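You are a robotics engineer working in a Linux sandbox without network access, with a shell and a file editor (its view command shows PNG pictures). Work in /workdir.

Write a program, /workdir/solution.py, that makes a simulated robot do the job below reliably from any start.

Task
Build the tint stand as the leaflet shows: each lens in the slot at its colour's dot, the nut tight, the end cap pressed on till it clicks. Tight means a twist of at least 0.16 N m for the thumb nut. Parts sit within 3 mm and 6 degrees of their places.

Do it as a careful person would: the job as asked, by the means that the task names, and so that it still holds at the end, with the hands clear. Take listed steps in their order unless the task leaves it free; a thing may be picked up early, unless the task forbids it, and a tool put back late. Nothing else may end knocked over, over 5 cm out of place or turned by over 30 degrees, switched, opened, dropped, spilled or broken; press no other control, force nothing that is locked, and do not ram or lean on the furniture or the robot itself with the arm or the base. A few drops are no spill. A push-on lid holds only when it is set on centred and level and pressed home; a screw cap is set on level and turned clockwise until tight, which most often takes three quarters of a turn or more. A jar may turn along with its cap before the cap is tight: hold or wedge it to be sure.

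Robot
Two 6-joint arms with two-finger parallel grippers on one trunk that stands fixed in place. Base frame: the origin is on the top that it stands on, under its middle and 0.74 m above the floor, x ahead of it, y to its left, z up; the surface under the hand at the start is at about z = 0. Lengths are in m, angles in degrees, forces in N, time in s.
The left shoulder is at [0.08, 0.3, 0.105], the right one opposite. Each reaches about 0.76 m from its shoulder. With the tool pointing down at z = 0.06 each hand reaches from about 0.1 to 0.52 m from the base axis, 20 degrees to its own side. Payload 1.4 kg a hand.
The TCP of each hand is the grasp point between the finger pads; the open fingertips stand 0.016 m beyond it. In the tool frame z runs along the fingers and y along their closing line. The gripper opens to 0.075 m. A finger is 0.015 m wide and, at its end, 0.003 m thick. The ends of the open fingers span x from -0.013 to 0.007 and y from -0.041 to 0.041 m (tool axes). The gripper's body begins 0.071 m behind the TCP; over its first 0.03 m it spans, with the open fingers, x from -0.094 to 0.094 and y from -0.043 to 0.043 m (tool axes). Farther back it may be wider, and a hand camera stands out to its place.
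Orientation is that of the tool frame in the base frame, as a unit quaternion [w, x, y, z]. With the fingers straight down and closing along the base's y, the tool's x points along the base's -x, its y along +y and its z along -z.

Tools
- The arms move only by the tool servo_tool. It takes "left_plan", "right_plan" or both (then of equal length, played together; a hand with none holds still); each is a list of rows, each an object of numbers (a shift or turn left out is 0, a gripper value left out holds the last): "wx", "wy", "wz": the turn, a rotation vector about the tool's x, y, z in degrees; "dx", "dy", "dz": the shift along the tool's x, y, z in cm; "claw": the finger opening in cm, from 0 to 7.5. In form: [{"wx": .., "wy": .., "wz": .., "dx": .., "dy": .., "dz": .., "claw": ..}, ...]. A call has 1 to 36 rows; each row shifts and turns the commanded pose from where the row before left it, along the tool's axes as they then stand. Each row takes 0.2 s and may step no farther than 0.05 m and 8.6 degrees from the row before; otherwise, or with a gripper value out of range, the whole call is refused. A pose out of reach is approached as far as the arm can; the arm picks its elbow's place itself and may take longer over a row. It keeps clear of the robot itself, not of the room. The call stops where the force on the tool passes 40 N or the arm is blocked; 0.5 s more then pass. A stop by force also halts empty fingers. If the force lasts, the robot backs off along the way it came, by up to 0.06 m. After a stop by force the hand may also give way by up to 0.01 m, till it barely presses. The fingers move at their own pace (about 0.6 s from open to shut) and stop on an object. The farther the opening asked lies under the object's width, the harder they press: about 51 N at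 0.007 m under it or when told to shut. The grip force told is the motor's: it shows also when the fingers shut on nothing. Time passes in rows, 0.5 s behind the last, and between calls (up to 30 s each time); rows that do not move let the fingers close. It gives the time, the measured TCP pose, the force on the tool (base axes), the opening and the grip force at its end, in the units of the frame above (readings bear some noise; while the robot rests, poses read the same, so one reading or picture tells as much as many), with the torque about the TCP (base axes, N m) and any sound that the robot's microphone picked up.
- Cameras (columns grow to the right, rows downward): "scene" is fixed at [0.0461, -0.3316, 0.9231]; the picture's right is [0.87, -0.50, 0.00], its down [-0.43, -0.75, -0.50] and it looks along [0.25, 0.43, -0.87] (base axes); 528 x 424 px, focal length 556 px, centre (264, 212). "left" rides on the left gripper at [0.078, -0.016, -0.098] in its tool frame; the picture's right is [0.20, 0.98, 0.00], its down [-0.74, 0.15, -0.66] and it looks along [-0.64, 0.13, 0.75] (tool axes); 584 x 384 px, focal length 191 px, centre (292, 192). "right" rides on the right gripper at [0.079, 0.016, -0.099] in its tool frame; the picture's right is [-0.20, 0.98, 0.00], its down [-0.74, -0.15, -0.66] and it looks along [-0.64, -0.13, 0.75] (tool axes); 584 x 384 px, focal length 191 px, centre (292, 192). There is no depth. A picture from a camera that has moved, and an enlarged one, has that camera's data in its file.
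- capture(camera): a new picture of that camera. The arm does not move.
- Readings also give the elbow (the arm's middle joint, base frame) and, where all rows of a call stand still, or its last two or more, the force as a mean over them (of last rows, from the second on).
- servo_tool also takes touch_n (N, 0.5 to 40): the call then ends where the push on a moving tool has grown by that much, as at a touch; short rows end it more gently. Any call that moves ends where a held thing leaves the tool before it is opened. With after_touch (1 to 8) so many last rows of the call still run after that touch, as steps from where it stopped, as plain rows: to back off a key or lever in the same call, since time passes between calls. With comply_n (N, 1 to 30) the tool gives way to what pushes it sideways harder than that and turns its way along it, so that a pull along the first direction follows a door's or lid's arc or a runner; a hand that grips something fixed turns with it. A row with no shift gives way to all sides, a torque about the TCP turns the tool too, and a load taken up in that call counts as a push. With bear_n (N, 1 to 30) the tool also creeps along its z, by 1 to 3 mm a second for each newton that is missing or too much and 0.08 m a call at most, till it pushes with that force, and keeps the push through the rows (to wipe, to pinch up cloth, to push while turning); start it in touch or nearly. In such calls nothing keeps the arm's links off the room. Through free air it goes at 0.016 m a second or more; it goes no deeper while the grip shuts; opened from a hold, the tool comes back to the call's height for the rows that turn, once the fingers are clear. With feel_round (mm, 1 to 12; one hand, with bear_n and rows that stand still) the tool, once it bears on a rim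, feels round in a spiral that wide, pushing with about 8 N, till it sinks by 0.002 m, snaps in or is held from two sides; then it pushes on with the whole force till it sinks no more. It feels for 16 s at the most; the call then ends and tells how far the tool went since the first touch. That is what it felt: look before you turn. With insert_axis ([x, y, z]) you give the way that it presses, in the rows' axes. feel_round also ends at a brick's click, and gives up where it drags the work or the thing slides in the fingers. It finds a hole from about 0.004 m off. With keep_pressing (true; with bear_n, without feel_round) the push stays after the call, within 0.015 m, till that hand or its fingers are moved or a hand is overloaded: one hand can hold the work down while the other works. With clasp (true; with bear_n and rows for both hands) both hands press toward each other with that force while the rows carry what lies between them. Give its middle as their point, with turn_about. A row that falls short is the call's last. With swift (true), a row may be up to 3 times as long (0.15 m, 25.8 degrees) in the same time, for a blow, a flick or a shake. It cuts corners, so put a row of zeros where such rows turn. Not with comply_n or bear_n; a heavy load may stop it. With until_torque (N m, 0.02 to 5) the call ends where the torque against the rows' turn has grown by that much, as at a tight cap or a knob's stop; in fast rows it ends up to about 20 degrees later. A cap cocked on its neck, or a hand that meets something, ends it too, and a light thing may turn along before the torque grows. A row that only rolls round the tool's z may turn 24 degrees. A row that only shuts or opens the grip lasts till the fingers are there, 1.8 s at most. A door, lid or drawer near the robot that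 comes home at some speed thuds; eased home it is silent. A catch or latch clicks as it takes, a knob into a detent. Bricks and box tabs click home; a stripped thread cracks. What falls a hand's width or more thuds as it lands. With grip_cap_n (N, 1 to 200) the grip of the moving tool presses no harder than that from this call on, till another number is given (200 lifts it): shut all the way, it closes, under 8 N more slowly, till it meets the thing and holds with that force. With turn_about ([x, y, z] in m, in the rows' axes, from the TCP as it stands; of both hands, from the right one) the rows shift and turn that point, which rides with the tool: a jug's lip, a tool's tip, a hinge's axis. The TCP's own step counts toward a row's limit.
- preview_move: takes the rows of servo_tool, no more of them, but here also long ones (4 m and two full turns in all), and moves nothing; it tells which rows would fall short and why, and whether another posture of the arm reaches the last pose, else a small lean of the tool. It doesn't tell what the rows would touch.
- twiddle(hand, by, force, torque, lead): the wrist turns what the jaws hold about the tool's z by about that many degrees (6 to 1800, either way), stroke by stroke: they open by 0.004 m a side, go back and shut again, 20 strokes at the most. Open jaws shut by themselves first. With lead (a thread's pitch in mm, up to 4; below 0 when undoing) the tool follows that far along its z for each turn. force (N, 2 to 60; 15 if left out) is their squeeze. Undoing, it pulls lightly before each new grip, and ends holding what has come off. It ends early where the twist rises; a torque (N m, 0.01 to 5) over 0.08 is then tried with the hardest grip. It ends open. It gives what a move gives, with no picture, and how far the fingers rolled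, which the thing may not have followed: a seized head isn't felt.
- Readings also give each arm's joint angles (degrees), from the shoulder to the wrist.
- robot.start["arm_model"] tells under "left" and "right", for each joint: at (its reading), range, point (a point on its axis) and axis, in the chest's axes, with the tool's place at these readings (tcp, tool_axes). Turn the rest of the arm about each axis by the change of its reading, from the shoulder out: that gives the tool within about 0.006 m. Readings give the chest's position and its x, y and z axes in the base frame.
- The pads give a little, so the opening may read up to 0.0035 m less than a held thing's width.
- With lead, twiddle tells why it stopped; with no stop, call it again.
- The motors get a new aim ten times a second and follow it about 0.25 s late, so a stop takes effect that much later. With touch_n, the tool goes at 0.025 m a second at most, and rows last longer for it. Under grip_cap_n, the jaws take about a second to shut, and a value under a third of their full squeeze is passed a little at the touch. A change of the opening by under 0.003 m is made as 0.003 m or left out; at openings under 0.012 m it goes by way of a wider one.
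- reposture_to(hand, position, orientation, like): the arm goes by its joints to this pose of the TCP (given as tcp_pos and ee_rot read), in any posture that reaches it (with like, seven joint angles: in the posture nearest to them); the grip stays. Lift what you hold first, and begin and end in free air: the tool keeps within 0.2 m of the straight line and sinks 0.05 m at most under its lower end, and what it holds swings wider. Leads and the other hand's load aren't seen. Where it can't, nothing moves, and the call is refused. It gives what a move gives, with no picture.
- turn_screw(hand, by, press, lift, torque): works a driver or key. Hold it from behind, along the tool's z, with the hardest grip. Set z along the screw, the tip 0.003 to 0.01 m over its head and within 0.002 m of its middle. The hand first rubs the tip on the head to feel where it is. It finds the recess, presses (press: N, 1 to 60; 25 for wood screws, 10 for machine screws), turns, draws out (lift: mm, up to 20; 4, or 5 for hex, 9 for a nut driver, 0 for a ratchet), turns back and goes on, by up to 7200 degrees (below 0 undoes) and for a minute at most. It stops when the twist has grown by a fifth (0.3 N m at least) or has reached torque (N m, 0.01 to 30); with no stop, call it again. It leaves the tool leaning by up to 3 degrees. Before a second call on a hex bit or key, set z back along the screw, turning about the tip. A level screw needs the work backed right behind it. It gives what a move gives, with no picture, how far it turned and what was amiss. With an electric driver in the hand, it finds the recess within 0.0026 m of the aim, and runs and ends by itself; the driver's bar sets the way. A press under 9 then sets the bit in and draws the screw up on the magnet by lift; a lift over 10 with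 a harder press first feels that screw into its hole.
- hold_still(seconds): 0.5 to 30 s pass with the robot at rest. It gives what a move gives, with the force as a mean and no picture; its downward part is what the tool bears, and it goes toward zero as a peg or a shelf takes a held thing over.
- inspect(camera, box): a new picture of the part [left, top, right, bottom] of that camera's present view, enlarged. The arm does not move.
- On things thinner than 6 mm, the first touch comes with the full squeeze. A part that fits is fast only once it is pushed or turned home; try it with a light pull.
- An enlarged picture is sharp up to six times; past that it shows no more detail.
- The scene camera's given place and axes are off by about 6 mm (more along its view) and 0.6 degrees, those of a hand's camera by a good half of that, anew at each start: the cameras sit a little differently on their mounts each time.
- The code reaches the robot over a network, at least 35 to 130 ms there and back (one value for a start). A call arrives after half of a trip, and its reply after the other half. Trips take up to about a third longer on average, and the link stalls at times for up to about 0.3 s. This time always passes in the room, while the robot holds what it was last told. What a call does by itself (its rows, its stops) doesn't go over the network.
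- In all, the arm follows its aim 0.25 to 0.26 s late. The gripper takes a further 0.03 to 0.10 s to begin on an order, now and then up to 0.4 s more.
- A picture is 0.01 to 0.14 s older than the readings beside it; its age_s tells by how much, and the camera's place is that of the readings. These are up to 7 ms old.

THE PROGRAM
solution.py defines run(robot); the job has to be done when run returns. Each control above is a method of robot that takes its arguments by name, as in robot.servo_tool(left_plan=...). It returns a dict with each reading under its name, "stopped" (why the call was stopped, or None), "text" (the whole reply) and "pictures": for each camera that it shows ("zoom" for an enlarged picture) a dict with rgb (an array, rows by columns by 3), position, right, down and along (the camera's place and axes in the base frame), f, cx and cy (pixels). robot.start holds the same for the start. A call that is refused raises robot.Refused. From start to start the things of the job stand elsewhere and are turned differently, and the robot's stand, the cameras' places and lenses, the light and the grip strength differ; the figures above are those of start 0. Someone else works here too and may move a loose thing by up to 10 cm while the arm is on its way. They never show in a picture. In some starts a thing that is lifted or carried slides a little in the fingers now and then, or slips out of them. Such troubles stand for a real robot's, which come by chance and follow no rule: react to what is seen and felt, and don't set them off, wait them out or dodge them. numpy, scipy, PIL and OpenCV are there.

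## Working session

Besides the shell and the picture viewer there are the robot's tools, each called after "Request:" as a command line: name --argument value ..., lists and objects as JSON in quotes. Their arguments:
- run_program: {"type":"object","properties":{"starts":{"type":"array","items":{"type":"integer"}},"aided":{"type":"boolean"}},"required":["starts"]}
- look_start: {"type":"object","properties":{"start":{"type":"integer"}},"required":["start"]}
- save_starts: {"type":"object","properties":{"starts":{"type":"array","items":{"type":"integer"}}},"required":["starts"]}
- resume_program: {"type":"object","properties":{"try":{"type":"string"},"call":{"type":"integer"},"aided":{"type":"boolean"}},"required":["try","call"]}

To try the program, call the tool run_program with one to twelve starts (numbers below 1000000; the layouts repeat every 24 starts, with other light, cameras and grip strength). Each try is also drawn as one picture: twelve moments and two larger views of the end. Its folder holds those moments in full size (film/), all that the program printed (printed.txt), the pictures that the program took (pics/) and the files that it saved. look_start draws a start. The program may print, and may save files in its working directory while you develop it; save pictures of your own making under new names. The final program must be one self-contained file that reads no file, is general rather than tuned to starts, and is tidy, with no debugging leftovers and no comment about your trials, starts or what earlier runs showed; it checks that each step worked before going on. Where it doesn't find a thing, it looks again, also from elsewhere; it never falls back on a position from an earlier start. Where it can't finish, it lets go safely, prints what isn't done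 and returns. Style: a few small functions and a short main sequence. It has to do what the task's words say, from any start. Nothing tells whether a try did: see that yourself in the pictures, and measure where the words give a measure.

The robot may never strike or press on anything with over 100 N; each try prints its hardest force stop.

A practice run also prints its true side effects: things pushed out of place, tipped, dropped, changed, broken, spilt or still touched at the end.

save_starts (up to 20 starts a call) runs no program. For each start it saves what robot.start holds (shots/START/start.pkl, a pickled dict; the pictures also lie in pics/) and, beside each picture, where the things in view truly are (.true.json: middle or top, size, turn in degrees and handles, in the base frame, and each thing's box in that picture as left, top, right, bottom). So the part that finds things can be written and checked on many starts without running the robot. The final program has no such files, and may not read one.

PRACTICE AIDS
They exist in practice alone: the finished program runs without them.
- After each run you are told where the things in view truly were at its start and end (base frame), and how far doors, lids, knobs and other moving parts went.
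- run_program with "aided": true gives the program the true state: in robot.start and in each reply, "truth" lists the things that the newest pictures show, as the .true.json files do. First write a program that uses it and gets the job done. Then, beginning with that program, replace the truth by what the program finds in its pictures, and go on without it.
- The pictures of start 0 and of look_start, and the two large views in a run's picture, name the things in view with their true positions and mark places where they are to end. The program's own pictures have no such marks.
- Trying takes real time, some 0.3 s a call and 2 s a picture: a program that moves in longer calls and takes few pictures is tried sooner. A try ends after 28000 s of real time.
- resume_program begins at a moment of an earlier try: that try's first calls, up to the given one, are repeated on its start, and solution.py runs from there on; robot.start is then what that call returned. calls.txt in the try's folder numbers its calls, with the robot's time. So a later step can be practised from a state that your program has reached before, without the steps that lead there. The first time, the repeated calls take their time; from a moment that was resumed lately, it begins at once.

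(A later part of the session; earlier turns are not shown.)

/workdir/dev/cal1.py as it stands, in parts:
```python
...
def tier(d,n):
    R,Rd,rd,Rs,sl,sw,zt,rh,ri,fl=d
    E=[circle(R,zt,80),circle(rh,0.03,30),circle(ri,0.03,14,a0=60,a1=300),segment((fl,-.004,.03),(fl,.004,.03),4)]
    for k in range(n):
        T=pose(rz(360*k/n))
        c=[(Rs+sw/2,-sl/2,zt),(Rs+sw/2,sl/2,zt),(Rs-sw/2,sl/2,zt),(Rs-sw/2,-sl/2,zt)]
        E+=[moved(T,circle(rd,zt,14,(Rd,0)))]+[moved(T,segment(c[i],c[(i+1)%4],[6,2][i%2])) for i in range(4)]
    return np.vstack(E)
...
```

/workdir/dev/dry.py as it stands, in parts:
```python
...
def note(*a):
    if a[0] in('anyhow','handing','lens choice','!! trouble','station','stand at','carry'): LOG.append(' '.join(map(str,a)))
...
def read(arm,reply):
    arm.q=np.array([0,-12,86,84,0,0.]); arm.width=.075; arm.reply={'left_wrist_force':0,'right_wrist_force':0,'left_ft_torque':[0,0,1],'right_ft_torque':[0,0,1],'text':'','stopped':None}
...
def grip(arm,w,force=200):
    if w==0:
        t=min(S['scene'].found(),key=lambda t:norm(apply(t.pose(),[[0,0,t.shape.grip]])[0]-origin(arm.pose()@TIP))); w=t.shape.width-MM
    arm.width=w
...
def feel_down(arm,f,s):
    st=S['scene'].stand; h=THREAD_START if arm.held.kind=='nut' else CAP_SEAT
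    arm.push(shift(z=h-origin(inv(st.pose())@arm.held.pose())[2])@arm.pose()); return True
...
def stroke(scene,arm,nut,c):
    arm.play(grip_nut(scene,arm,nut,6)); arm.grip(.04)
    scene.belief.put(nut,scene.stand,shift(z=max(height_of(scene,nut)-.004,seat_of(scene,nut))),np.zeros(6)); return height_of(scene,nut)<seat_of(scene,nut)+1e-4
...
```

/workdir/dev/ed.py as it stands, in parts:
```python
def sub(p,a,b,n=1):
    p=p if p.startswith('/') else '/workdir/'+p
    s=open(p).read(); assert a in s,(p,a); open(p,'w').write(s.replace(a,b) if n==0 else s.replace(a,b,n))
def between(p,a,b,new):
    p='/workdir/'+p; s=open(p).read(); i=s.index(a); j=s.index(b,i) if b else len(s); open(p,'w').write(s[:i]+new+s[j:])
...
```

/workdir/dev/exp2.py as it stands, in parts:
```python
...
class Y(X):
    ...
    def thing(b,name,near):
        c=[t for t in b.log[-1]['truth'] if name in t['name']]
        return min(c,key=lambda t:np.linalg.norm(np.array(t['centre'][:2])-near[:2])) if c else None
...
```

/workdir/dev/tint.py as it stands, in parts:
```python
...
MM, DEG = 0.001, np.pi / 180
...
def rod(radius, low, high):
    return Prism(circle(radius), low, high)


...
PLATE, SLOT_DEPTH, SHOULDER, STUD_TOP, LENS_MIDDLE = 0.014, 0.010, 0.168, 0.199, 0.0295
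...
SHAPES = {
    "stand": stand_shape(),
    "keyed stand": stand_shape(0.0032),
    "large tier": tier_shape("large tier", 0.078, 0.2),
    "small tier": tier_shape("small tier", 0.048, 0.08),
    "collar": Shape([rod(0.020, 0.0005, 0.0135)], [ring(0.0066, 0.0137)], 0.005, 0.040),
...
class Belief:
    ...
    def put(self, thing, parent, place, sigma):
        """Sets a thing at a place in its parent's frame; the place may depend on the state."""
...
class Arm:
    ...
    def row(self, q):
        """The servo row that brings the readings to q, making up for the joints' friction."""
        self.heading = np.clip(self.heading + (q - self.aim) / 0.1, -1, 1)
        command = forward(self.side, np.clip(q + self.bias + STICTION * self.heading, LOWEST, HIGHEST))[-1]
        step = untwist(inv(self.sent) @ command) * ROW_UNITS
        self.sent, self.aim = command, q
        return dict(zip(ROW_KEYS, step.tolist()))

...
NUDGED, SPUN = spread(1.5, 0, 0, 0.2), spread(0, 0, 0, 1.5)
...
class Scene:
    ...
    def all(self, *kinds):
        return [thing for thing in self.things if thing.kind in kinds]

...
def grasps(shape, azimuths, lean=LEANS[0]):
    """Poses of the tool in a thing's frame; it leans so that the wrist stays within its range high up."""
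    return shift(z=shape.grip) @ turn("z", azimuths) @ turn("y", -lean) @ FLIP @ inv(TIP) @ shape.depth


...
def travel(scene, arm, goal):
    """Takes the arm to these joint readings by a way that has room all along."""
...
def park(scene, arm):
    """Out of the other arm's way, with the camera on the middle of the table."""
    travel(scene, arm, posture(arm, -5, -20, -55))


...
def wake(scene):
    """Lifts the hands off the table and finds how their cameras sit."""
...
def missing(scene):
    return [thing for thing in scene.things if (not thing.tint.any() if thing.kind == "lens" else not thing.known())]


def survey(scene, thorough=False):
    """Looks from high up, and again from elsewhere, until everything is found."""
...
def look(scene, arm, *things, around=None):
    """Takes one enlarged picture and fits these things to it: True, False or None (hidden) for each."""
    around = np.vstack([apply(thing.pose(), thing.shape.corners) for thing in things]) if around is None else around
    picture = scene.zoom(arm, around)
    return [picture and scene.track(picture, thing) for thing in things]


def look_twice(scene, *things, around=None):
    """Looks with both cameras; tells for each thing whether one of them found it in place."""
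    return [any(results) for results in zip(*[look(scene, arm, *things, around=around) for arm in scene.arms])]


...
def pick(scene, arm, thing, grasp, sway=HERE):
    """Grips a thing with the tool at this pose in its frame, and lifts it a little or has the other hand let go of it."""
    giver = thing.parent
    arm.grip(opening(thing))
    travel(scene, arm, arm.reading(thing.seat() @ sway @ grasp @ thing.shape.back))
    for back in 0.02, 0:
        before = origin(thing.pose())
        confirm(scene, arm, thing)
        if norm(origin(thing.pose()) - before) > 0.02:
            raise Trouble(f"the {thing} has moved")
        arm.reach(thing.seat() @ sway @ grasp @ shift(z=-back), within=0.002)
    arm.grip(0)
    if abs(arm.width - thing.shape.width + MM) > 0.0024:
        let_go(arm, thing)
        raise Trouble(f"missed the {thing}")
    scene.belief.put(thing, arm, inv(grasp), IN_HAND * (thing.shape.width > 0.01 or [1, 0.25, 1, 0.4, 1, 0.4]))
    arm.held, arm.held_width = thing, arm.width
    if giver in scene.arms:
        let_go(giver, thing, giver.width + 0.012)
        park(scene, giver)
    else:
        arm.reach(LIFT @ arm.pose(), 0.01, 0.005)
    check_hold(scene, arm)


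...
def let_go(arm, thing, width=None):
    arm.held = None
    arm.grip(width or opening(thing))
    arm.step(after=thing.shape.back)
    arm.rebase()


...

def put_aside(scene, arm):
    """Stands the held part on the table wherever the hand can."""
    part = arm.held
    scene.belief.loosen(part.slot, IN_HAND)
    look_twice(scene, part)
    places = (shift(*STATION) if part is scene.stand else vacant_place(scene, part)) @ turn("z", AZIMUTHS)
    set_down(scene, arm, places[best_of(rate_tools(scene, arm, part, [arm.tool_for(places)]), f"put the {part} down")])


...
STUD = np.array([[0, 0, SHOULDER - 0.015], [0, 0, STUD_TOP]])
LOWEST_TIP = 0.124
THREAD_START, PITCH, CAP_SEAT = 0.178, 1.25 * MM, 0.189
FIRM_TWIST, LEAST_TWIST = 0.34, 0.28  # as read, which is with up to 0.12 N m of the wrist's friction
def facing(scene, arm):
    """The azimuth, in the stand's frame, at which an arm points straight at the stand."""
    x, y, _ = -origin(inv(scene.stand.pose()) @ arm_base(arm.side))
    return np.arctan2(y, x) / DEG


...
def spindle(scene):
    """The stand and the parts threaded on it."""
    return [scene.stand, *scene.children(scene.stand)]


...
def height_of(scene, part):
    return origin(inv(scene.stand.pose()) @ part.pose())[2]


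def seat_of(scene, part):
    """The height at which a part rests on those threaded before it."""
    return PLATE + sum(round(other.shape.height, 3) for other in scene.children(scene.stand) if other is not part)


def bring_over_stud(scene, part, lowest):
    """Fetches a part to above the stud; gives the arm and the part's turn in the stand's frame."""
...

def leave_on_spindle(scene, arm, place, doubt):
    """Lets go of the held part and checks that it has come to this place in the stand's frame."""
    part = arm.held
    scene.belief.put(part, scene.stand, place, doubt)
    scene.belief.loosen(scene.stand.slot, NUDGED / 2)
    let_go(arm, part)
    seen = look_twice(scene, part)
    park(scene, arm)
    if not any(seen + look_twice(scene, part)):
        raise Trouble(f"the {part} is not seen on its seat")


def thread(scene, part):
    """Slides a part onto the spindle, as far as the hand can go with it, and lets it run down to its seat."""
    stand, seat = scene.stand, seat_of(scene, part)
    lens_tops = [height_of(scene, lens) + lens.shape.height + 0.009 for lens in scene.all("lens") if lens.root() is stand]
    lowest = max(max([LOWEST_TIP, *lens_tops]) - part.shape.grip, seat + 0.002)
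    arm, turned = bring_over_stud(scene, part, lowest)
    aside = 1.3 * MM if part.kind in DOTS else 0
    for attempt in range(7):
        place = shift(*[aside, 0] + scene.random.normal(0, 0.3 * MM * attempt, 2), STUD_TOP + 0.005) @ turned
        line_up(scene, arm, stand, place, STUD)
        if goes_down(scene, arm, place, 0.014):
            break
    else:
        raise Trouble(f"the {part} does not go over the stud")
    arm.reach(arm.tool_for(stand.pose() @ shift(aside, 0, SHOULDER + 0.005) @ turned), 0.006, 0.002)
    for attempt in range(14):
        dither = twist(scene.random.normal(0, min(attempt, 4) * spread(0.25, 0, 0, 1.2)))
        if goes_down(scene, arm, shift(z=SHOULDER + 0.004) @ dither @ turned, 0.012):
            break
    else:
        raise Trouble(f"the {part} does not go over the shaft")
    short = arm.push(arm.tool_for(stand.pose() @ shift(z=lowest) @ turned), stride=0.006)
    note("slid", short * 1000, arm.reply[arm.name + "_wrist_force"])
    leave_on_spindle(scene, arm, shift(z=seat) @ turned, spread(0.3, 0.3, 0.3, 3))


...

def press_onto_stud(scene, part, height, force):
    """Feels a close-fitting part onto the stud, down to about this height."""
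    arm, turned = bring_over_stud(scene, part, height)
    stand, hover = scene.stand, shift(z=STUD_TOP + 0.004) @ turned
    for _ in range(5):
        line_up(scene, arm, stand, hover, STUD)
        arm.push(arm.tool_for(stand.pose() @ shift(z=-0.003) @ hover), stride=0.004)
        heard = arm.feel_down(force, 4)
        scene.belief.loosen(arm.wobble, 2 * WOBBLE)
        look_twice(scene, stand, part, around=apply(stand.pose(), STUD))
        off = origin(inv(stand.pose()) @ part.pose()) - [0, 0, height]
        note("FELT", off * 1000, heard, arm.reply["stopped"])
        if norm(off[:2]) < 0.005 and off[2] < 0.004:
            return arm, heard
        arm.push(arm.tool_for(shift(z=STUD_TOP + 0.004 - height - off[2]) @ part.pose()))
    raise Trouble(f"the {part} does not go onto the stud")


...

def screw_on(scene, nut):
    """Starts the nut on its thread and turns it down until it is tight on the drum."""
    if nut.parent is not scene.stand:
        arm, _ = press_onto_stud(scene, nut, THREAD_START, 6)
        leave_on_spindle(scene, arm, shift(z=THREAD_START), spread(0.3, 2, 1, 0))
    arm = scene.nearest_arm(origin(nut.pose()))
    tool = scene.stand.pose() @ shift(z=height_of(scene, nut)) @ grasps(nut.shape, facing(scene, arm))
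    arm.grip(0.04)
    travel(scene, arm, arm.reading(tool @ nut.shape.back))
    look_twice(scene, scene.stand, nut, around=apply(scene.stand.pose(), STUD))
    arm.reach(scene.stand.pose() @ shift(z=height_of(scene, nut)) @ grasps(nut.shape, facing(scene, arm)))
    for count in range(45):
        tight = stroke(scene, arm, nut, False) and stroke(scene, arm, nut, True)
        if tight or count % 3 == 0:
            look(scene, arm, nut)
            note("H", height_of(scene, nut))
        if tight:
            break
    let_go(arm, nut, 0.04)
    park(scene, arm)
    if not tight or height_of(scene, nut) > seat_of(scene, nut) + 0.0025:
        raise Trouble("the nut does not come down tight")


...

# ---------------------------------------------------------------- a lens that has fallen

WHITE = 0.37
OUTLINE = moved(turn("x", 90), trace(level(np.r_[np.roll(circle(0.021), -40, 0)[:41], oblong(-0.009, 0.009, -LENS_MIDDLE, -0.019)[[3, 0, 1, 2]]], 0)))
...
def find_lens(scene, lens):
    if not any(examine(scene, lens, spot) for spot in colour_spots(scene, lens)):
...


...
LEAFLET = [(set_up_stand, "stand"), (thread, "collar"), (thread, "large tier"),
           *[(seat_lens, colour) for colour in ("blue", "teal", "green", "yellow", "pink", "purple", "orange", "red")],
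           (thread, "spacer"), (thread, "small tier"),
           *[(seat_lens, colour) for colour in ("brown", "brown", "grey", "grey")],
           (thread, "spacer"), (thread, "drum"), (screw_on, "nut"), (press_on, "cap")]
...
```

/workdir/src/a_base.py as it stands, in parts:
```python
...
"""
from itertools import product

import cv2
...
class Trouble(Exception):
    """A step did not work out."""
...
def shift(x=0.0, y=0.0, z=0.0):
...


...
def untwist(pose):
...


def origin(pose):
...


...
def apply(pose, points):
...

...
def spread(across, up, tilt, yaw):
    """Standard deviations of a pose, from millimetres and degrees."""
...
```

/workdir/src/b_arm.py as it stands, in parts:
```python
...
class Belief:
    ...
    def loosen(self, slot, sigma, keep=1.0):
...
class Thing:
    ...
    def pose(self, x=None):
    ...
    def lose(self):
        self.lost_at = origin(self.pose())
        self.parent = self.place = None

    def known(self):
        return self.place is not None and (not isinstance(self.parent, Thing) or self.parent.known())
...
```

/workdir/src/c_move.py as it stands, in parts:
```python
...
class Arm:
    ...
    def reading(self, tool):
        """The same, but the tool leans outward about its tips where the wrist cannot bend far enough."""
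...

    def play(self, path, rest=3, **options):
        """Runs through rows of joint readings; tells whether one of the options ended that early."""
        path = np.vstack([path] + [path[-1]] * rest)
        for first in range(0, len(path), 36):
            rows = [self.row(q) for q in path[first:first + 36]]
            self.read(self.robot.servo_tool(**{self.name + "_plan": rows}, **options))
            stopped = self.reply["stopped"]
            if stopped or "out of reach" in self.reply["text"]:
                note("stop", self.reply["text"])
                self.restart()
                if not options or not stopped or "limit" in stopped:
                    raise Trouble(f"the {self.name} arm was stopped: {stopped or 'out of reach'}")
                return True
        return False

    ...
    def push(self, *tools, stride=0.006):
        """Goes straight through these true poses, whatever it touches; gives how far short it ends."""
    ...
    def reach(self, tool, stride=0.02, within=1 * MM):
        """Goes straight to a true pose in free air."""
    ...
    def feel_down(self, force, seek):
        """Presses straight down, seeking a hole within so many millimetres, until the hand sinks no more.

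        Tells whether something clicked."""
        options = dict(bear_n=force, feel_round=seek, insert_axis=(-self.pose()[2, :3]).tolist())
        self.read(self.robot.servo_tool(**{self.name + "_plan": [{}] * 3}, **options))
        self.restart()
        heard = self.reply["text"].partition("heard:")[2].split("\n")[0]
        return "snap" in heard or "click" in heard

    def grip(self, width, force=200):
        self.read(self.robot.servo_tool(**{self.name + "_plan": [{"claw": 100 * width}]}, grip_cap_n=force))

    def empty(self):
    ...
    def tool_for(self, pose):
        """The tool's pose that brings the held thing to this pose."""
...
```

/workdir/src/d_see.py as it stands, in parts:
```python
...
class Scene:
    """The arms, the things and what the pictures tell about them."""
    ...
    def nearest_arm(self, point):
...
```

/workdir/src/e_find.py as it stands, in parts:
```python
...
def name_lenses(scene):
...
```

```bash
cd /workdir && cat src/j_lens.py src/k_main.py dev/harness.py dev/full.py dev/build.py dev/ed.py dev/dry.py solution.py
```

```text
# ---------------------------------------------------------------- lenses

LENS_GRASPS = grasps(SHAPES["lens"], 0, np.array([28, 14, 35, 42, 0, 54, -14]))
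SWAYS, RELEASE = [0, -5, 5], 0.0135
DIPS = [(9.5, 7.5), (-9.5, 7.5), (9.5, 3), (-9.5, 3), (9.5, -2), (-9.5, -2)]


def slot_places(tier, colour):
    """The poses, in a tier's frame, of a lens in the free slots of this colour, either way round."""
    slots = spokes(tier.kind)[np.array(DOTS[tier.kind]) == colour] @ shift(SLOT_RADIUS[tier.kind], 0, PLATE - SLOT_DEPTH)
    return [slot @ turn("z", way) for slot in slots for way in (90, -90)]


def leaning(slot, dip, share, along, across, height):
    """A lens over its slot (in mm), leaning by a share of a dip: to one end of its tab and outward."""
    (pitch, roll), inward = dip, np.sign(inv(slot)[..., 1, 3])
    corner = shift(0.009 * np.sign(pitch))
    lean = corner @ turn("y", share * pitch) @ turn("x", share * inward * roll) @ inv(corner)
    return slot @ shift(np.sign(pitch) * along * MM, -np.sign(roll) * inward * across * MM, height * MM) @ lean


def free_slots(scene, lens, tier):
    taken = [origin(other.place) for other in scene.children(tier) if other is not lens]
    return np.array([slot for slot in slot_places(tier, lens.colour) if all(norm(origin(slot) - spot) > 0.01 for spot in taken)])


def rate_slots(scene, arm, lens, tier, slots, grasp):
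    """How well the arm can seat a lens, held by this grasp, with each dip at each pose."""
    dipped = np.vstack([tier.pose() @ leaning(slots, dip, 1, 0, 0, 10) @ grasp for dip in DIPS])
    seated = np.tile(tier.pose() @ slots @ grasp, (len(DIPS), 1, 1))
    others = [thing for thing in stack(scene) if thing not in (tier, lens)]
    return rate_tools(scene, arm, lens, [dipped, seated], [tier], others).reshape(len(DIPS), -1) + np.array(DIPS)[:, 1:] / 5


def rate_leans(scene, arm, lens, tier, slots):
    """How well the arm can seat a lens that it holds by each of the usual grasps."""
    return np.array([rate_slots(scene, arm, lens, tier, slots, grasp).max() - 0.2 * k for k, grasp in enumerate(LENS_GRASPS)])


def fetch_lens(scene, lens, tier, slots):
    """Picks a lens, if possible with the arm, from the side and at the lean that suit one of its slots too.

    A lens has play in its rack, so a hand at the end of its reach may sway it a little."""
    sways = np.array([turn("x", sway) @ turn("z", way) for sway in SWAYS for way in (0, 180)])
    scores = np.array([[rate_tools(scene, arm, lens, [lens.seat() @ sways @ grasp], [lens.parent]) + merit - np.abs(SWAYS).repeat(2) / 4
                        for grasp, merit in zip(LENS_GRASPS, rate_leans(scene, arm, lens, tier, slots))] for arm in scene.arms])
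    if scores.max() == -np.inf:
        return pick_anyhow(scene, lens)
    a, k, s = best_of(scores, f"move the {lens}")
    note("lens choice", a, k, SWAYS[s // 2], scores.max().round(1))
    pick(scene, scene.arms[a], lens, LENS_GRASPS[k], sways[s])


def choose_slot(scene, lens, tier, slots):
    """Gives the slot and the dips that suit the held lens, after passing it between the hands if need be."""
    for _ in range(4):
        arm, grasp, lens.shape = lens.parent, grasp_of(lens), SHAPES["lens"]
        scores = rate_slots(scene, arm, lens, tier, slots, grasp)
        if abs(grasp[1, 1]) > 0.9 and grasp[2, 2] < -0.5 and scores.max() > -np.inf:
            k = scores.max(0).argmax()
            return slots[k], [DIPS[d] for d in np.argsort(-scores[:, k])[:2] if scores[d, k] > -np.inf]
        merits = rate_leans(scene, scene.other(arm), lens, tier, slots)
        hand_over(scene, lens, np.r_[LENS_GRASPS, turn("z", 180) @ LENS_GRASPS], np.r_[merits, merits])
    raise Trouble(f"no pose to seat the {lens}")


def slips_in(scene, arm, tier, slot, dip, doubt):
    """Dips a corner of the tab into the slot, feels for its wall and its end, rights the lens and pushes it home.

    Lifts it again if it stayed out."""
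    lens, aim = arm.held, slot @ shift(*scene.random.normal(0, doubt, 2))
    scene.belief.loosen(tier.slot, spread(0.2, 0.1, 0.2, 1.5))
    line_up(scene, arm, tier, leaning(aim, dip, 1, -2.5, -1.2, 15), apply(slot, lens.shape.corners))
    steps = [(1, -2.5, -1.2, 8.3), (1, -2.5, 1.4, 8.3), (1, -1.5, 0, 8), (1, 2.5, 0, 8), (0.6, 2, 0, 4.5), (0, 0, 0, 0)]
    short = arm.push(*[arm.tool_for(tier.pose() @ leaning(aim, dip, *step)) for step in steps], stride=0.002)
    scene.belief.loosen(tier.slot, spread(0.2, 0.3, 0.5, 1.5))
    scene.belief.loosen(arm.wobble, 2 * WOBBLE)
    seen = look_twice(scene, tier, lens, around=apply(lens.pose(), lens.shape.corners))
    inside = origin(inv(tier.pose() @ slot) @ lens.pose())[2] < 2.5 * MM
    note("PECK", dip, short * 1000, untwist(inv(tier.pose() @ slot) @ lens.pose()) * np.repeat([1000, 1 / DEG], 3), seen, arm.reply[arm.name + "_wrist_force"])
    if not inside:
        arm.push(arm.tool_for(tier.pose() @ slot @ shift(z=0.018)))
    scene.belief.loosen(arm.wobble, 2 * WOBBLE)
    return inside


def square_tier(scene, arm, tier):
    """Turns a tier, by the held lens in its slot, back to the middle of its play on the shaft."""
    for _ in range(3):
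        stand = scene.stand.pose()
        back = turn("z", -bearing(inv(stand) @ tier.pose()))
        note("square", bearing(back))
        if abs(bearing(back)) < 2:
            return
        arm.step(before=stand @ back @ inv(stand))
        scene.belief.put(tier, scene.stand, lambda x: back @ tier.place @ twist(x[..., tier.slot]), SPUN)
        look_twice(scene, tier, around=apply(arm.held.pose(), arm.held.shape.corners))


def seat_lens(scene, lens):
    """Takes a lens to the slot at its colour's dot."""
    tier = next(tier for tier in scene.all(*DOTS) if lens.colour in DOTS[tier.kind])
    slots, lens.shape = free_slots(scene, lens, tier), SHAPES["lens"]
    if lens.parent not in scene.arms:
        fetch_lens(scene, lens, tier, slots)
    slot, dips = choose_slot(scene, lens, tier, slots)
    arm = lens.parent
    note("lens choice dips", dips)
    travel(scene, arm, arm.reading(arm.tool_for(tier.pose() @ leaning(slot, dips[0], 1, -2.5, 0, 26))))
    if not any(slips_in(scene, arm, tier, slot, dips[n % len(dips)], min(0.15 * n, 0.7) * MM) for n in range(8)):
        raise Trouble(f"the {lens} does not go into its slot")
    square_tier(scene, arm, tier)
    scene.belief.put(lens, tier, slot, SEATED)
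    let_go(arm, lens, RELEASE)
    seen = look_twice(scene, tier, lens, around=apply(lens.pose(), lens.shape.corners))[1]
    park(scene, arm)
    off = untwist(inv(tier.pose() @ slot) @ lens.pose())
    note("SEATED", seen, off * np.repeat([1000, 1 / DEG], 3))
    if not (seen or look_twice(scene, lens)[0]) or norm(off[:3]) > 2.5 * MM or norm(off[3:]) > 8 * DEG:
        raise Trouble(f"the {lens} does not sit right")


# ---------------------------------------------------------------- the job

LEAFLET = [(set_up_stand, "stand"), (thread, "collar"), (thread, "large tier"),
           *[(seat_lens, colour) for colour in ("blue", "teal", "green", "yellow", "pink", "purple", "orange", "red")],
           (thread, "spacer"), (thread, "small tier"),
           *[(seat_lens, colour) for colour in ("brown", "brown", "grey", "grey")],
           (thread, "spacer"), (thread, "drum"), (screw_on, "nut"), (press_on, "cap")]


def withdraw(scene, arm):
    """Takes a hand clear of whatever it was working on."""
    part = arm.held
    if not arm.empty():
        x, y, z = origin(inv(scene.stand.pose()) @ part.pose())
        threaded = part is not scene.stand and np.hypot(x, y) < 0.015
        arm.step(before=shift(z=max(STUD_TOP + 0.01 - z, 0) if threaded else 0.015))
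        return
    if part:
        part.lose()
        arm.held = None
    if origin(arm.pose())[2] < 0.22:
        arm.grip(min(arm.width + 0.01, 0.075))
        arm.step(after=shift(z=-0.04))


def recover(scene):
    """Frees the hands, as far as that is safe, and finds again what has been lost."""
    for arm in scene.arms:
        withdraw(scene, arm)
        if arm.held and arm.held.kind != "lens":
            put_aside(scene, arm)
        park(scene, arm)
    if scene.stand.known():
        scene.belief.loosen(scene.stand.slot, NUDGED)
        look_twice(scene, *spindle(scene)[:3], around=apply(scene.stand.pose(), scene.stand.shape.corners))
    survey(scene)
    for lens in scene.all("lens"):
        if not lens.known():
            find_lens(scene, lens)


def get_ready(scene):
    wake(scene)
    survey(scene, thorough=True)
    name_lenses(scene)


def persist(scene, step, *parts):
    """Tries a step, and again after tidying up, a few times."""
    for scene.troubles in range(5):
        try:
            if scene.troubles:
                recover(scene)
            return step(scene, *parts)
        except (Trouble, scene.arms[0].robot.Refused) as trouble:
            note("!! trouble", trouble)
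            reason = trouble
    raise Trouble(reason)


def run(robot):
    scene, done = Scene(robot), []
    try:
        persist(scene, get_ready)
        for step, name in LEAFLET:
            part = next(thing for thing in scene.things if name in (thing.kind, thing.colour) and thing not in done)
            persist(scene, step, part)
            done.append(part)
            note("DONE", part, scene, done)
        print("The tint stand is built.")
    except Trouble as trouble:
        print(f"Stopped: {trouble}. Not done: {', '.join(name for _, name in LEAFLET[len(done):])}.")
"""dev harness: logs, overlays, checkpoints"""
import sys,os,pickle,time,json,traceback
sys.path.insert(0,'/workdir/dev')
os.environ['OMP_NUM_THREADS']='1'; os.environ['OPENBLAS_NUM_THREADS']='1'
import tint; from tint import *
from mot import watchdog
cv2.setNumThreads(1)
np.set_printoptions(precision=4,suppress=True,linewidth=200)
LOG=None; G={'n':0,'t':0,'truth':[],'pic':0,'t0':time.time(),'scene':None}
def note(*a):
    if a[0]=='DONE':
        a[2].done=a[3]; checkpoint(a[2],'DONE '+str(a[1]))
        if a[1].kind!='lens': note('   stack',[(t['name'],t['centre'],t['yaw'],t['tilt']) for t in G['truth'] if t['name'] in('spindle base','large tier','small tier')])
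        return
    if a[0] in('H','square','SEATED'): a=a+([(t['name'][:5],t['yaw']) for t in G['truth'] if t['name'] in('spindle base','large tier','small tier','name drum','tier spacer') and abs(t['centre'][1])<.03],[t['tilt'] for t in G['truth'] if t['name']=='sample lens' and t['centre'][2]>.05])
    print('[%d %.0fs]'%(G['n'],G['t']),*a,file=LOG,flush=True)
tint.note=note
NAMES={'stand':'spindle base','collar':'foot collar','large tier':'large tier','small tier':'small tier','lens':'sample lens','spacer':'tier spacer','drum':'name drum','nut':'thumb nut','cap':'end cap','rack':'sample holder'}
def centre(thing,x=None):
    return apply(thing.pose(x),np.array([[0,0,thing.shape.height/2]]))[0]
def truth_of(thing,x=None):
    c=centre(thing,x); T=[t for t in G['truth'] if NAMES.get(thing.kind,'?') in t['name']]
    return min(T,key=lambda t:norm(np.array(t['centre'])-c)) if T else None
def terr(thing,x=None):
    t=truth_of(thing,x)
    if t is None: return ''
    return 'err %s dyaw %.0f tilt %s z %s'%(((centre(thing,x)-t['centre'])*1000).round(1),(bearing(thing.pose(x))-t['yaw']+90+180)%360-180,t['tilt'],t['foot_top_z'])
class Wrap:
    def __init__(s,robot): s._r=robot; s.start=robot.start; s.Refused=robot.Refused
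    def __getattr__(s,name):
        f=getattr(s._r,name)
        def call(**k):
            r=f(**k); G['n']+=1; G['t']=r.get('time',G['t'])
            if r.get('truth') is not None: G['truth']=r['truth']
            h=[l for l in r.get('text','').split('\n') if 'heard' in l]
            if h: note(*h)
            return r
        return call
def draw(scene,picture,thing,x,text):
    im=picture.rgb.copy()
    e=scene.visible_edges(picture,thing,x); u=picture.pixels(apply(inv(picture.arm.camera(x))@thing.pose(x),e[:,:3]))
    for a in u.round().astype(int): cv2.circle(im,tuple(a.tolist()),1,(0,255,0),-1)
    cv2.putText(im,text,(4,20),0,.6,(255,0,0),2); return im
_fit=Scene.fit
def fit(scene,picture,thing,*a):
    before=thing.pose()
    q,x,P=_fit(scene,picture,thing,*a)
    if thing in scene.things and (q or 0)>(.4 if G.get('survey') else -1):
        G['pic']+=1; name='%04d_%03d_%s'%(G['n'],G['pic'],thing.kind.replace(' ','_'))
        note('  fit',picture.arm.name,thing,q and round(q,2),'moved',(untwist(inv(before)@thing.pose(x))*np.repeat([1000,1/DEG],3)).round(1),terr(thing,x))
        if q is not None:
            cv2.imwrite('ov/'+name+'.jpg',draw(scene,picture,thing,x,'%d %s %.2f'%(G['n'],thing,q))[...,::-1])
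            if G.get('raw'): pickle.dump(dict(rgb=picture.rgb,f=picture.f,c=picture.centre,cam=picture.arm.camera(x),pose=thing.pose(x),kind=thing.kind),open('ov/'+name+'.pkl','wb'))
    return q,x,P
Scene.fit=fit
_play=Arm.play
def play(arm,path,*a,**k):
    a0=arm.aim
    try: return _play(arm,path,*a,**k)
    finally:
        with open('plays.jsonl','a') as f: f.write(json.dumps(dict(n=G['n'],side=arm.side,a0=a0.tolist(),aim=arm.aim.tolist(),cmd=inverse(arm.side,arm.sent).tolist(),q=arm.q.tolist(),h=arm.heading.tolist(),tag=G.get('tag'),F=arm.reply[arm.name+'_wrist_force'],ja=arm.reply[arm.name+'_joint angles'],el=arm.reply[arm.name+'_elbow'],pos=arm.reply[arm.name+'_tcp_pos'],rot=arm.reply[arm.name+'_ee_rot']))+'\n')
Arm.play=play
def traced(name,quiet=False):
    f=getattr(tint,name)
    def g(*a,**k):
        note(name,*[str(getattr(v,'name',v)) for v in a if isinstance(v,(Thing,Arm,str))])
        old=G.get('survey'); G['survey']=quiet or old
        try: return f(*a,**k)
        except Trouble as e: note('!! Trouble in',name,e); raise
        finally: G['survey']=old
    setattr(tint,name,g)
def checkpoint(scene,tag,extra=None):
    R=[a.robot for a in scene.arms]; rep=[a.reply for a in scene.arms]
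    for a in scene.arms: a.robot=None; a.reply={k:v for k,v in a.reply.items() if k!='pictures'}
    pickle.dump((scene,G['n'],extra),open('ck_%d.pkl'%G['n'],'wb')); note('CHECKPOINT',G['n'],tag,'real %.0f cpu %.0f'%(time.time()-G['t0'],time.process_time()))
    for a,r,p in zip(scene.arms,R,rep): a.robot=r; a.reply=p
def restore(robot,path):
    scene,n,extra=pickle.load(open(path,'rb')); G['n']=n
    for a in scene.arms: a.robot=robot
    scene.troubles=0
    for t in scene.things:
        t.shape=SHAPES['keyed stand' if t.kind=='stand' and len(t.shape.marks)>2 else t.kind]
    return scene
def begin(robot,sec):
    global LOG
    watchdog(sec); LOG=open('log.txt','w'); os.makedirs('ov',exist_ok=True)
    for n in ('pick','set_down','park','carry_to','thread','seat_lens','screw_on','press_on','recover','put_aside','find_flat'):
        if hasattr(tint,n): traced(n)
    traced('survey',True)
    return Wrap(robot)

def go_on(robot,path):
    scene=restore(robot,path); done=scene.done
    for step,name in LEAFLET[len(done):]:
        part=next(t for t in scene.things if name in (t.kind,t.colour) and t not in done)
        tint.persist(scene,step,part); done.append(part); note('DONE',part,scene,done)
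import sys; sys.path.insert(0,'/workdir/dev')
from harness import *
def run(robot):
    tint.run(begin(robot,4000))
import glob,re,sys
def source(dev=True):
    s=''.join(open(f).read() for f in sorted(glob.glob('/workdir/src/[a-z]_*.py')))
    if not dev: s=re.sub(r'(?m)^ *note\(.*\)\n','',s)
    return s
if __name__=='__main__':
    open('/workdir/dev/tint.py','w').write(source()+'\ndef note(*a): pass\n')
def sub(p,a,b,n=1):
    p=p if p.startswith('/') else '/workdir/'+p
    s=open(p).read(); assert a in s,(p,a); open(p,'w').write(s.replace(a,b) if n==0 else s.replace(a,b,n))
def between(p,a,b,new):
    p='/workdir/'+p; s=open(p).read(); i=s.index(a); j=s.index(b,i) if b else len(s); open(p,'w').write(s[:i]+new+s[j:])
A,B,C,D,E,F,G,H,I,J,K=['src/'+n+'.py' for n in 'a_base b_arm c_move d_see e_find f_plan g_handle h_build i_fallen j_lens k_main'.split()]
"""kinematic dry run, no perception"""
import sys,os,pickle,time; sys.path.insert(0,'/workdir/dev')
os.environ['OMP_NUM_THREADS']='1'; os.environ['OPENBLAS_NUM_THREADS']='1'
import tint; from tint import *
np.set_printoptions(precision=3,suppress=True,linewidth=200)
LAY=pickle.load(open('/workdir/dev/layouts.pkl','rb'))
LOG=[]; S={}
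def note(*a):
    if a[0] in('anyhow','handing','lens choice','!! trouble','station','stand at','carry'): LOG.append(' '.join(map(str,a)))
tint.note=note
class R:
    class Refused(Exception): pass
    start=None
def read(arm,reply):
    arm.q=np.array([0,-12,86,84,0,0.]); arm.width=.075; arm.reply={'left_wrist_force':0,'right_wrist_force':0,'left_ft_torque':[0,0,1],'right_ft_torque':[0,0,1],'text':'','stopped':None}
Arm.read=read
def play(arm,path,rest=3,**o):
    S['rows']+=len(path)+rest+2.5
    lee=arm.leeway(path).min()
    if lee<0.5: LOG.append('LIMIT %s %s %s'%(arm.name,arm.leeway(path).min(0).round(1),S.get('step')))
    arm.q=arm.aim=path[-1]; return False
Arm.play=play
def grip(arm,w,force=200):
    if w==0:
        t=min(S['scene'].found(),key=lambda t:norm(apply(t.pose(),[[0,0,t.shape.grip]])[0]-origin(arm.pose()@TIP))); w=t.shape.width-MM
    arm.width=w
Arm.grip=grip
def feel_down(arm,f,s):
    st=S['scene'].stand; h=THREAD_START if arm.held.kind=='nut' else CAP_SEAT
    arm.push(shift(z=h-origin(inv(st.pose())@arm.held.pose())[2])@arm.pose()); return True
Arm.feel_down=feel_down
tint.look=lambda scene,arm,*things,around=None:[True]*len(things)
tint.survey=lambda *a,**k:None
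tint.get_ready=lambda scene:[park(scene,a) for a in scene.arms]
tint.touch_down=lambda arm,place:arm.push(arm.tool_for(place))
Scene.zoom=lambda *a,**k:None
tint.flat_votes=lambda p,stand,yaws:-abs((yaws+180)%360-180)
def stroke(scene,arm,nut,c):
    arm.play(grip_nut(scene,arm,nut,6)); arm.grip(.04)
    scene.belief.put(nut,scene.stand,shift(z=max(height_of(scene,nut)-.004,seat_of(scene,nut))),np.zeros(6)); return height_of(scene,nut)<seat_of(scene,nut)+1e-4
tint.stroke=stroke
_c=tint.carry_to
def carry_to(scene,thing,place,*a):
    note('carry',thing,origin(thing.pose())[:2],origin(place)[:2]); return _c(scene,thing,place,*a)
tint.carry_to=carry_to
_p=tint.pick
def pick(scene,arm,thing,*a):
    if thing.kind=='stand' and thing.shape is not SHAPES['keyed stand']: S['flat']=1
    return _p(scene,arm,thing,*a)
tint.pick=pick
def build(layout,colours,seed):
    scene=Scene(R()); rng=np.random.default_rng(seed); S.update(scene=scene,rows=0); LOG.clear()
    for a in scene.arms: scene.belief.mean[a.offsets]=rng.normal(0,[1.4,1.4,1.9,1.9,1.5,1.5])
    for t,(k,x,y,yaw) in zip(scene.things,layout): scene.belief.put(t,None,shift(x,y)@turn('z',yaw),np.zeros(6))
    for l,c in zip(scene.all('lens'),colours): l.colour=c
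    return scene
def go(scene,upto=99):
    done=[]
    try:
        tint.get_ready(scene)
        for step,name in LEAFLET[:upto]:
            part=next(t for t in scene.things if name in(t.kind,t.colour) and t not in done); S['step']=name
            tint.persist(scene,step,part); done.append(part)
    except Trouble as e: return 'FAIL %s: %s at %s'%(name,e,origin(part.pose()) if part.known() else None)
    return 'ok'
if __name__=='__main__':
    for s in map(int,sys.argv[1:]):
        t=time.time(); scene=build(*LAY[s],s); r=go(scene)
        print(s,r,'%.0fs rows %.0fs'%(time.time()-t,S['rows']*.2),flush=True)
        print('    ',' | '.join(l[12:] for l in LOG if l.startswith('lens')))
        for l in LOG:
            if not l.startswith('lens'): print('    ',l)
import sys; sys.path.insert(0,'/workdir/dev')
from harness import *
import copy
def snap(scene):
    R=[(a.robot,a.reply) for a in scene.arms]
    for a in scene.arms: a.robot=None; a.reply=None
    s=pickle.dumps(scene)
    for a,(r,p) in zip(scene.arms,R): a.robot=r; a.reply=p
    return s
def run(robot):
    robot=begin(robot,1500); scene=Scene(robot); get_ready(scene); scene.done=[]
    checkpoint(scene,'ready')
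    rng=np.random.default_rng(int(robot.start['left_tcp_pos'][2]*1e4))
    dropped=[]
    for n,lens in enumerate(rng.permutation(scene.all('lens'))[:6]):
        try:
            ways=[lens.place@turn('z',w) for w in (0,180)]; g=grasps(lens.shape,0,28)
            a,w=best_of([rate_tools(scene,arm,lens,[lens.parent.pose()@ways@g],[lens.parent]) for arm in scene.arms],'x')
            arm=scene.arms[a]; pick(scene,arm,lens,g,ways[w])
            if n>=4: travel(scene,arm,posture(arm,rng.uniform(-40,0),-20,-55)+[0,35,-10,-40,0,0])
            elif n>=2: arm.step(before=shift(z=.02))
            note('DROP',lens,origin(lens.pose())); lens.place=None; arm.held=None; arm.grip(.012); arm.step(before=shift(z=.05)); park(scene,arm); dropped.append(lens)
        except Trouble as e: note('skip',e)
    checkpoint(scene,'dropped')
    out=[]
    for arm in scene.arms:
        for lookout in LOOKOUTS[:3]:
            arm.grip(.013); travel(scene,arm,posture(arm,*lookout))
            wide=robot.capture(camera=arm.name)['pictures'][arm.name]; zs=[]
            T=[t for t in G['truth'] if t['name']=='sample lens' and (t['tilt']>8 or t['foot_top_z'][0]<.004)]
            for t in T:
                z=[]
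                for eye in scene.arms:
                    box=zoom_box(apply(inv(eye.camera()),np.array([t['centre']])),.06)
                    z.append(None if box is None else robot.inspect(camera=eye.name,box=[float(v) for v in box])['pictures']['zoom'])
                zs.append((t,z))
            out.append((arm.name,snap(scene),wide,zs))
        park(scene,arm)
    pickle.dump(out,open('drops.pkl','wb'))
    print([(t['centre'],t['tilt']) for t in T])
```

```bash
cd /workdir && cat > tmp.py <<'EOF'
import sys; sys.path.insert(0,'dev')
from ed import *
sub(A,"from itertools import product\n","from contextlib import suppress\nfrom itertools import product\n")
# refusals
sub(C,"""            rows = [self.row(q) for q in path[first:first + 36]]
            self.read(self.robot.servo_tool(**{self.name + "_plan": rows}, **options))
""","""            self.servo(lambda: [self.row(q) for q in path[first:first + 36]], **options)
""")
sub(C,"""            self.servo(lambda: [self.row(q) for q in path[first:first + 36]], **options)
""","""            before = self.sent, self.aim
            try:
                self.servo([self.row(q) for q in path[first:first + 36]], **options)
            except self.robot.Refused as refusal:
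                self.sent, self.aim = before
                raise Trouble(refusal) from None
""")
sub(C,"""    def play(self, path""","""    def servo(self, rows, **options):
        self.read(self.robot.servo_tool(**{self.name + "_plan": rows}, **options))

    def play(self, path""")
sub(C,"""        options = dict(bear_n=force, feel_round=seek, insert_axis=(-self.pose()[2, :3]).tolist())
        self.read(self.robot.servo_tool(**{self.name + "_plan": [{}] * 3}, **options))
""","""        self.servo([{}] * 3, bear_n=force, feel_round=seek, insert_axis=(-self.pose()[2, :3]).tolist())
""")
sub(C,"""    def grip(self, width, force=200):
        self.read(self.robot.servo_tool(**{self.name + "_plan": [{"claw": 100 * width}]}, grip_cap_n=force))
""","""    def grip(self, width):
        \"\"\"Sets the opening, unless the hand holds something.\"\"\"
        if not self.held:
            self.servo([{"claw": 100 * width}], grip_cap_n=200)
""")
# a missed lens counts as lost
sub(G,"""        let_go(arm, thing)
        raise Trouble(f"missed the {thing}")""","""        let_go(arm, thing)
        if thing.kind == "lens" and giver not in scene.arms and scene.troubles:
            thing.lose()
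        raise Trouble(f"missed the {thing}")""")
sub(G,"""def put_aside(scene, arm):
    \"\"\"Stands the held part on the table wherever the hand can.\"\"\"
    part = arm.held
""","""def put_aside(scene, arm):
    \"\"\"Stands the held part on the table wherever the hand can.\"\"\"
    part = arm.held
""")
sub(H,"""    if not any(seen + look_twice(scene, part)):
        raise Trouble(f"the {part} is not seen on its seat")
""","""    if not any(seen + look_twice(scene, part)):
        part.lose()
        raise Trouble(f"the {part} is not seen on its seat")
""")
sub(H,"""    stand, seat = scene.stand, seat_of(scene, part)
    lens_tops""","""    stand, seat = scene.stand, seat_of(scene, part)
    if part.parent is stand:
        return
    lens_tops""")
between(H,"def screw_on","\n\n# ---------------------------------------------------------------- a lens that" if False else None,'''def reach_round(scene, part):
    """Brings the open fingers of the nearer hand round a part that sits on the stud."""
    arm = scene.nearest_arm(origin(part.pose()))
    tool = lambda: scene.stand.pose() @ shift(z=height_of(scene, part)) @ grasps(part.shape, facing(scene, arm))
    arm.grip(0.04)
    travel(scene, arm, arm.reading(tool() @ part.shape.back))
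    look_twice(scene, scene.stand, part, around=apply(scene.stand.pose(), STUD))
    arm.reach(tool())
    return arm


def screw_on(scene, nut):
    """Starts the nut on its thread and turns it down until it is tight on the drum."""
    if nut.parent is not scene.stand:
        arm, _ = press_onto_stud(scene, nut, 6)
        leave_on_spindle(scene, arm, shift(z=ON_STUD["nut"]), spread(0.3, 2, 1, 0))
    arm = reach_round(scene, nut)
    for count in range(45):
        tight = stroke(scene, arm, nut, False) and stroke(scene, arm, nut, True)
        if tight or count % 3 == 0:
            look(scene, arm, nut)
            note("H", height_of(scene, nut))
        if tight:
            break
    let_go(arm, nut, 0.04)
    park(scene, arm)
    if not tight or height_of(scene, nut) > seat_of(scene, nut) + 0.0025:
        raise Trouble("the nut does not come down tight")


def press_on(scene, cap):
    """Presses the cap onto the stud until it clicks."""
    if cap.parent is scene.stand:
        arm, heard = reach_round(scene, cap), False
        arm.grip(0)
    else:
        arm, heard = press_onto_stud(scene, cap, 28)
    heard = arm.feel_down(30, 1) or heard or arm.feel_down(30, 2)
    leave_on_spindle(scene, arm, cap, shift(z=ON_STUD["cap"]), spread(0.3, 1.5, 1, 0))
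    note("cap at", height_of(scene, cap), heard)
    if not heard:
        raise Trouble("the cap did not click")
''')
sub(H,"THREAD_START, PITCH, CAP_SEAT = 0.178, 1.25 * MM, 0.189","ON_STUD, PITCH = {\"nut\": 0.178, \"cap\": 0.189}, 1.25 * MM")
sub(H,'''def press_onto_stud(scene, part, height, force):
    """Feels a close-fitting part onto the stud, down to about this height."""
    arm, turned = bring_over_stud(scene, part, height)
    stand, hover = scene.stand, shift(z=STUD_TOP + 0.004) @ turned
''','''def press_onto_stud(scene, part, force):
    """Feels a close-fitting part onto the stud; gives the arm and whether it clicked."""
    stand, height = scene.stand, ON_STUD[part.kind]
    arm, turned = bring_over_stud(scene, part, height)
    hover = shift(z=STUD_TOP + 0.004) @ turned
''')
sub(H,'''def leave_on_spindle(scene, arm, place, doubt):
    """Lets go of the held part and checks that it has come to this place in the stand's frame."""
    part = arm.held
''','''def leave_on_spindle(scene, arm, part, place, doubt):
    """Lets go of a part and checks that it has come to this place in the stand's frame."""
''')
sub(H,"leave_on_spindle(scene, arm, shift(z=seat)","leave_on_spindle(scene, arm, part, shift(z=seat)")
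sub(H,'leave_on_spindle(scene, arm, shift(z=ON_STUD["nut"])','leave_on_spindle(scene, arm, nut, shift(z=ON_STUD["nut"])')
sub(H,"""    short = arm.push(arm.tool_for(stand.pose() @ shift(z=lowest) @ turned), stride=0.006)
    note("slid", short * 1000, arm.reply[arm.name + "_wrist_force"])
""","""    arm.push(arm.tool_for(stand.pose() @ shift(z=lowest) @ turned), stride=0.006)
    note("slid", height_of(scene, part) - lowest, arm.reply[arm.name + "_wrist_force"])
""")
sub(J,"    short = arm.push(*[arm","    arm.push(*[arm")
sub(J,"    seen = look_twice(scene, tier, lens, around=apply(lens.pose(), lens.shape.corners))\n    inside","    look_twice(scene, tier, lens, around=apply(lens.pose(), lens.shape.corners))\n    inside")
sub(J,'note("PECK", dip, short * 1000, untwist(inv(tier.pose() @ slot) @ lens.pose()) * np.repeat([1000, 1 / DEG], 3), seen,','note("PECK", dip, untwist(inv(tier.pose() @ slot) @ lens.pose()) * np.repeat([1000, 1 / DEG], 3),')
sub(J,"""    off = untwist(inv(tier.pose() @ slot) @ lens.pose())
    note("SEATED", seen, off * np.repeat([1000, 1 / DEG], 3))
    if not (seen or look_twice(scene, lens)[0]) or norm""","""    if not (seen or look_twice(scene, lens)[0]):
        lens.lose()
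        raise Trouble(f"the {lens} is not seen in its slot")
    off = untwist(inv(tier.pose() @ slot) @ lens.pose())
    note("SEATED", seen, off * np.repeat([1000, 1 / DEG], 3))
    if norm""")
between(K,"def withdraw",None,'''def over_spindle(scene, point):
    return scene.stand.known() and norm((point - origin(scene.stand.pose()))[:2]) < 0.015


def withdraw(scene, arm):
    """Takes a hand clear of whatever it was working on."""
    part = arm.held
    if not arm.empty():
        threaded = part is not scene.stand and over_spindle(scene, origin(part.pose()))
        arm.step(before=shift(z=max(STUD_TOP + 0.01 - height_of(scene, part), 0) if threaded else 0.015))
        return
    if part:
        part.lose()
        arm.held = None
    if origin(arm.pose())[2] < 0.22:
        arm.grip(min(arm.width + 0.01, 0.075))
        arm.step(after=shift(z=-0.04))


def check_stand(scene):
    """Looks where the stand is now, in ever wider circles, and whether a lost part has run down its spindle."""
    stand = scene.stand
    for doubt in 1, 8, 25:
        scene.belief.loosen(stand.slot, doubt * NUDGED)
        around = apply(stand.pose(), rod(0.08 + 0.003 * doubt, 0, STUD_TOP).corners)
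        if any(look_twice(scene, *spindle(scene)[2::-1], around=around)):
            break
    for part in missing(scene):
        if part.kind != "lens" and over_spindle(scene, part.lost_at):
            scene.belief.put(part, stand, shift(z=ON_STUD.get(part.kind) or seat_of(scene, part)), spread(0.3, 2, 1, 3))
            if not look_twice(scene, part)[0]:
                part.lose()


def recover(scene):
    """Frees the hands, as far as that is safe, and finds again what has been lost."""
    for arm in scene.arms:
        withdraw(scene, arm)
        if arm.held and arm.held.kind != "lens":
            put_aside(scene, arm)
        park(scene, arm)
    if scene.stand.shape is SHAPES["keyed stand"]:
        check_stand(scene)
    survey(scene)
    for lens in scene.all("lens"):
        if not lens.known():
            find_lens(scene, lens)


def give_up(scene):
    """Sets down what the hands hold and takes them clear, as far as that works."""
    for arm, step in product(scene.arms, (withdraw, put_aside, park)):
        with suppress(Trouble):
            if arm.held or step is not put_aside:
                step(scene, arm)


def get_ready(scene):
    wake(scene)
    survey(scene, thorough=True)
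    name_lenses(scene)


def persist(scene, step, *parts):
    """Tries a step, and again after tidying up, a few times."""
    for scene.troubles in range(6):
        try:
            if scene.troubles:
                recover(scene)
            return step(scene, *parts)
        except Trouble as trouble:
            note("!! trouble", trouble)
            reason = trouble
    raise Trouble(reason)


def run(robot):
    scene, done = Scene(robot), []
    try:
        persist(scene, get_ready)
        for step, name in LEAFLET:
            part = next(thing for thing in scene.things if name in (thing.kind, thing.colour) and thing not in done)
            persist(scene, step, part)
            done.append(part)
            note("DONE", part, scene, done)
        print("The tint stand is built.")
    except Trouble as trouble:
        give_up(scene)
        print(f"Stopped: {trouble}. Not done: {', '.join(name for _, name in LEAFLET[len(done):])}.")
''')
sub(B,"""        self.parent = self.place = None

    def known""","""        self.parent, self.place, self.shape = None, None, SHAPES[self.kind]

    def known""")
sub('dev/dry.py',"h=THREAD_START if arm.held.kind=='nut' else CAP_SEAT","h=ON_STUD[arm.held.kind]")
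sub('dev/dry.py',"def grip(arm,w,force=200):\n","def grip(arm,w,force=200):\n    if arm.held: return\n")
sub('dev/harness.py',"'put_aside','find_flat')","'put_aside','find_flat','find_lens','hand_over','pick_anyhow','examine','check_stand','give_up')")
EOF
python3 tmp.py && python3 dev/build.py && time python3 dev/dry.py 1 4; grep -n "THREAD_START\|CAP_SEAT" src/*.py
```

```text
1 ok 36s rows 909s
     0 0 0 -3.6 | 1 0 0 -3.6 | 0 0 0 -3.2 | 1 0 0 -3.4 | 0 1 0 -4.2 | 1 0 0 -3.4 | 1 0 0 -3.1 | 1 1 0 -3.7 | 0 5 0 -4.3 | 1 5 0 -4.5 | 0 0 0 -6.2 | 1 0 0 -6.1
     station [0.24 0.  ] 0.05473777685956205 []
     carry stand [ 0.35  -0.125] [0.24 0.  ]
     stand at [ 0.24 -0.    0.  ] -7.500000289175453
     carry stand [ 0.24 -0.  ] [0.24 0.  ]
     stand at [0.24 0.   0.  ] -90.00000006633549
     carry small tier [ 0.18  -0.348] [ 0.16 -0.52]
4 ok 28s rows 938s
     0 0 0 -3.7 | 1 0 0 -4.3 | 0 0 0 -3.3 | 1 0 0 -3.5 | 0 1 0 -4.1 | 1 0 0 -3.4 | 1 2 0 -3.7 | 1 1 0 -3.7 | 0 3 0 -4.9 | 1 3 0 -4.9 | 0 1 0 -6.0 | 1 1 0 -5.9
     station [0.24 0.  ] 0.034678839674679385 []
     carry stand [ 0.253 -0.028] [0.24 0.  ]
     stand at [ 0.24 -0.    0.  ] -112.49999999333663
     carry stand [ 0.24 -0.  ] [0.24 0.  ]
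     stand at [ 0.24 -0.    0.  ] -89.99999998100967
     carry large tier [0.234 0.218] [0.28 0.4 ]
     carry spacer [ 0.546 -0.282] [ 0.36 -0.14]
real	1m5.441s
user	1m5.123s
sys	0m0.105s
```

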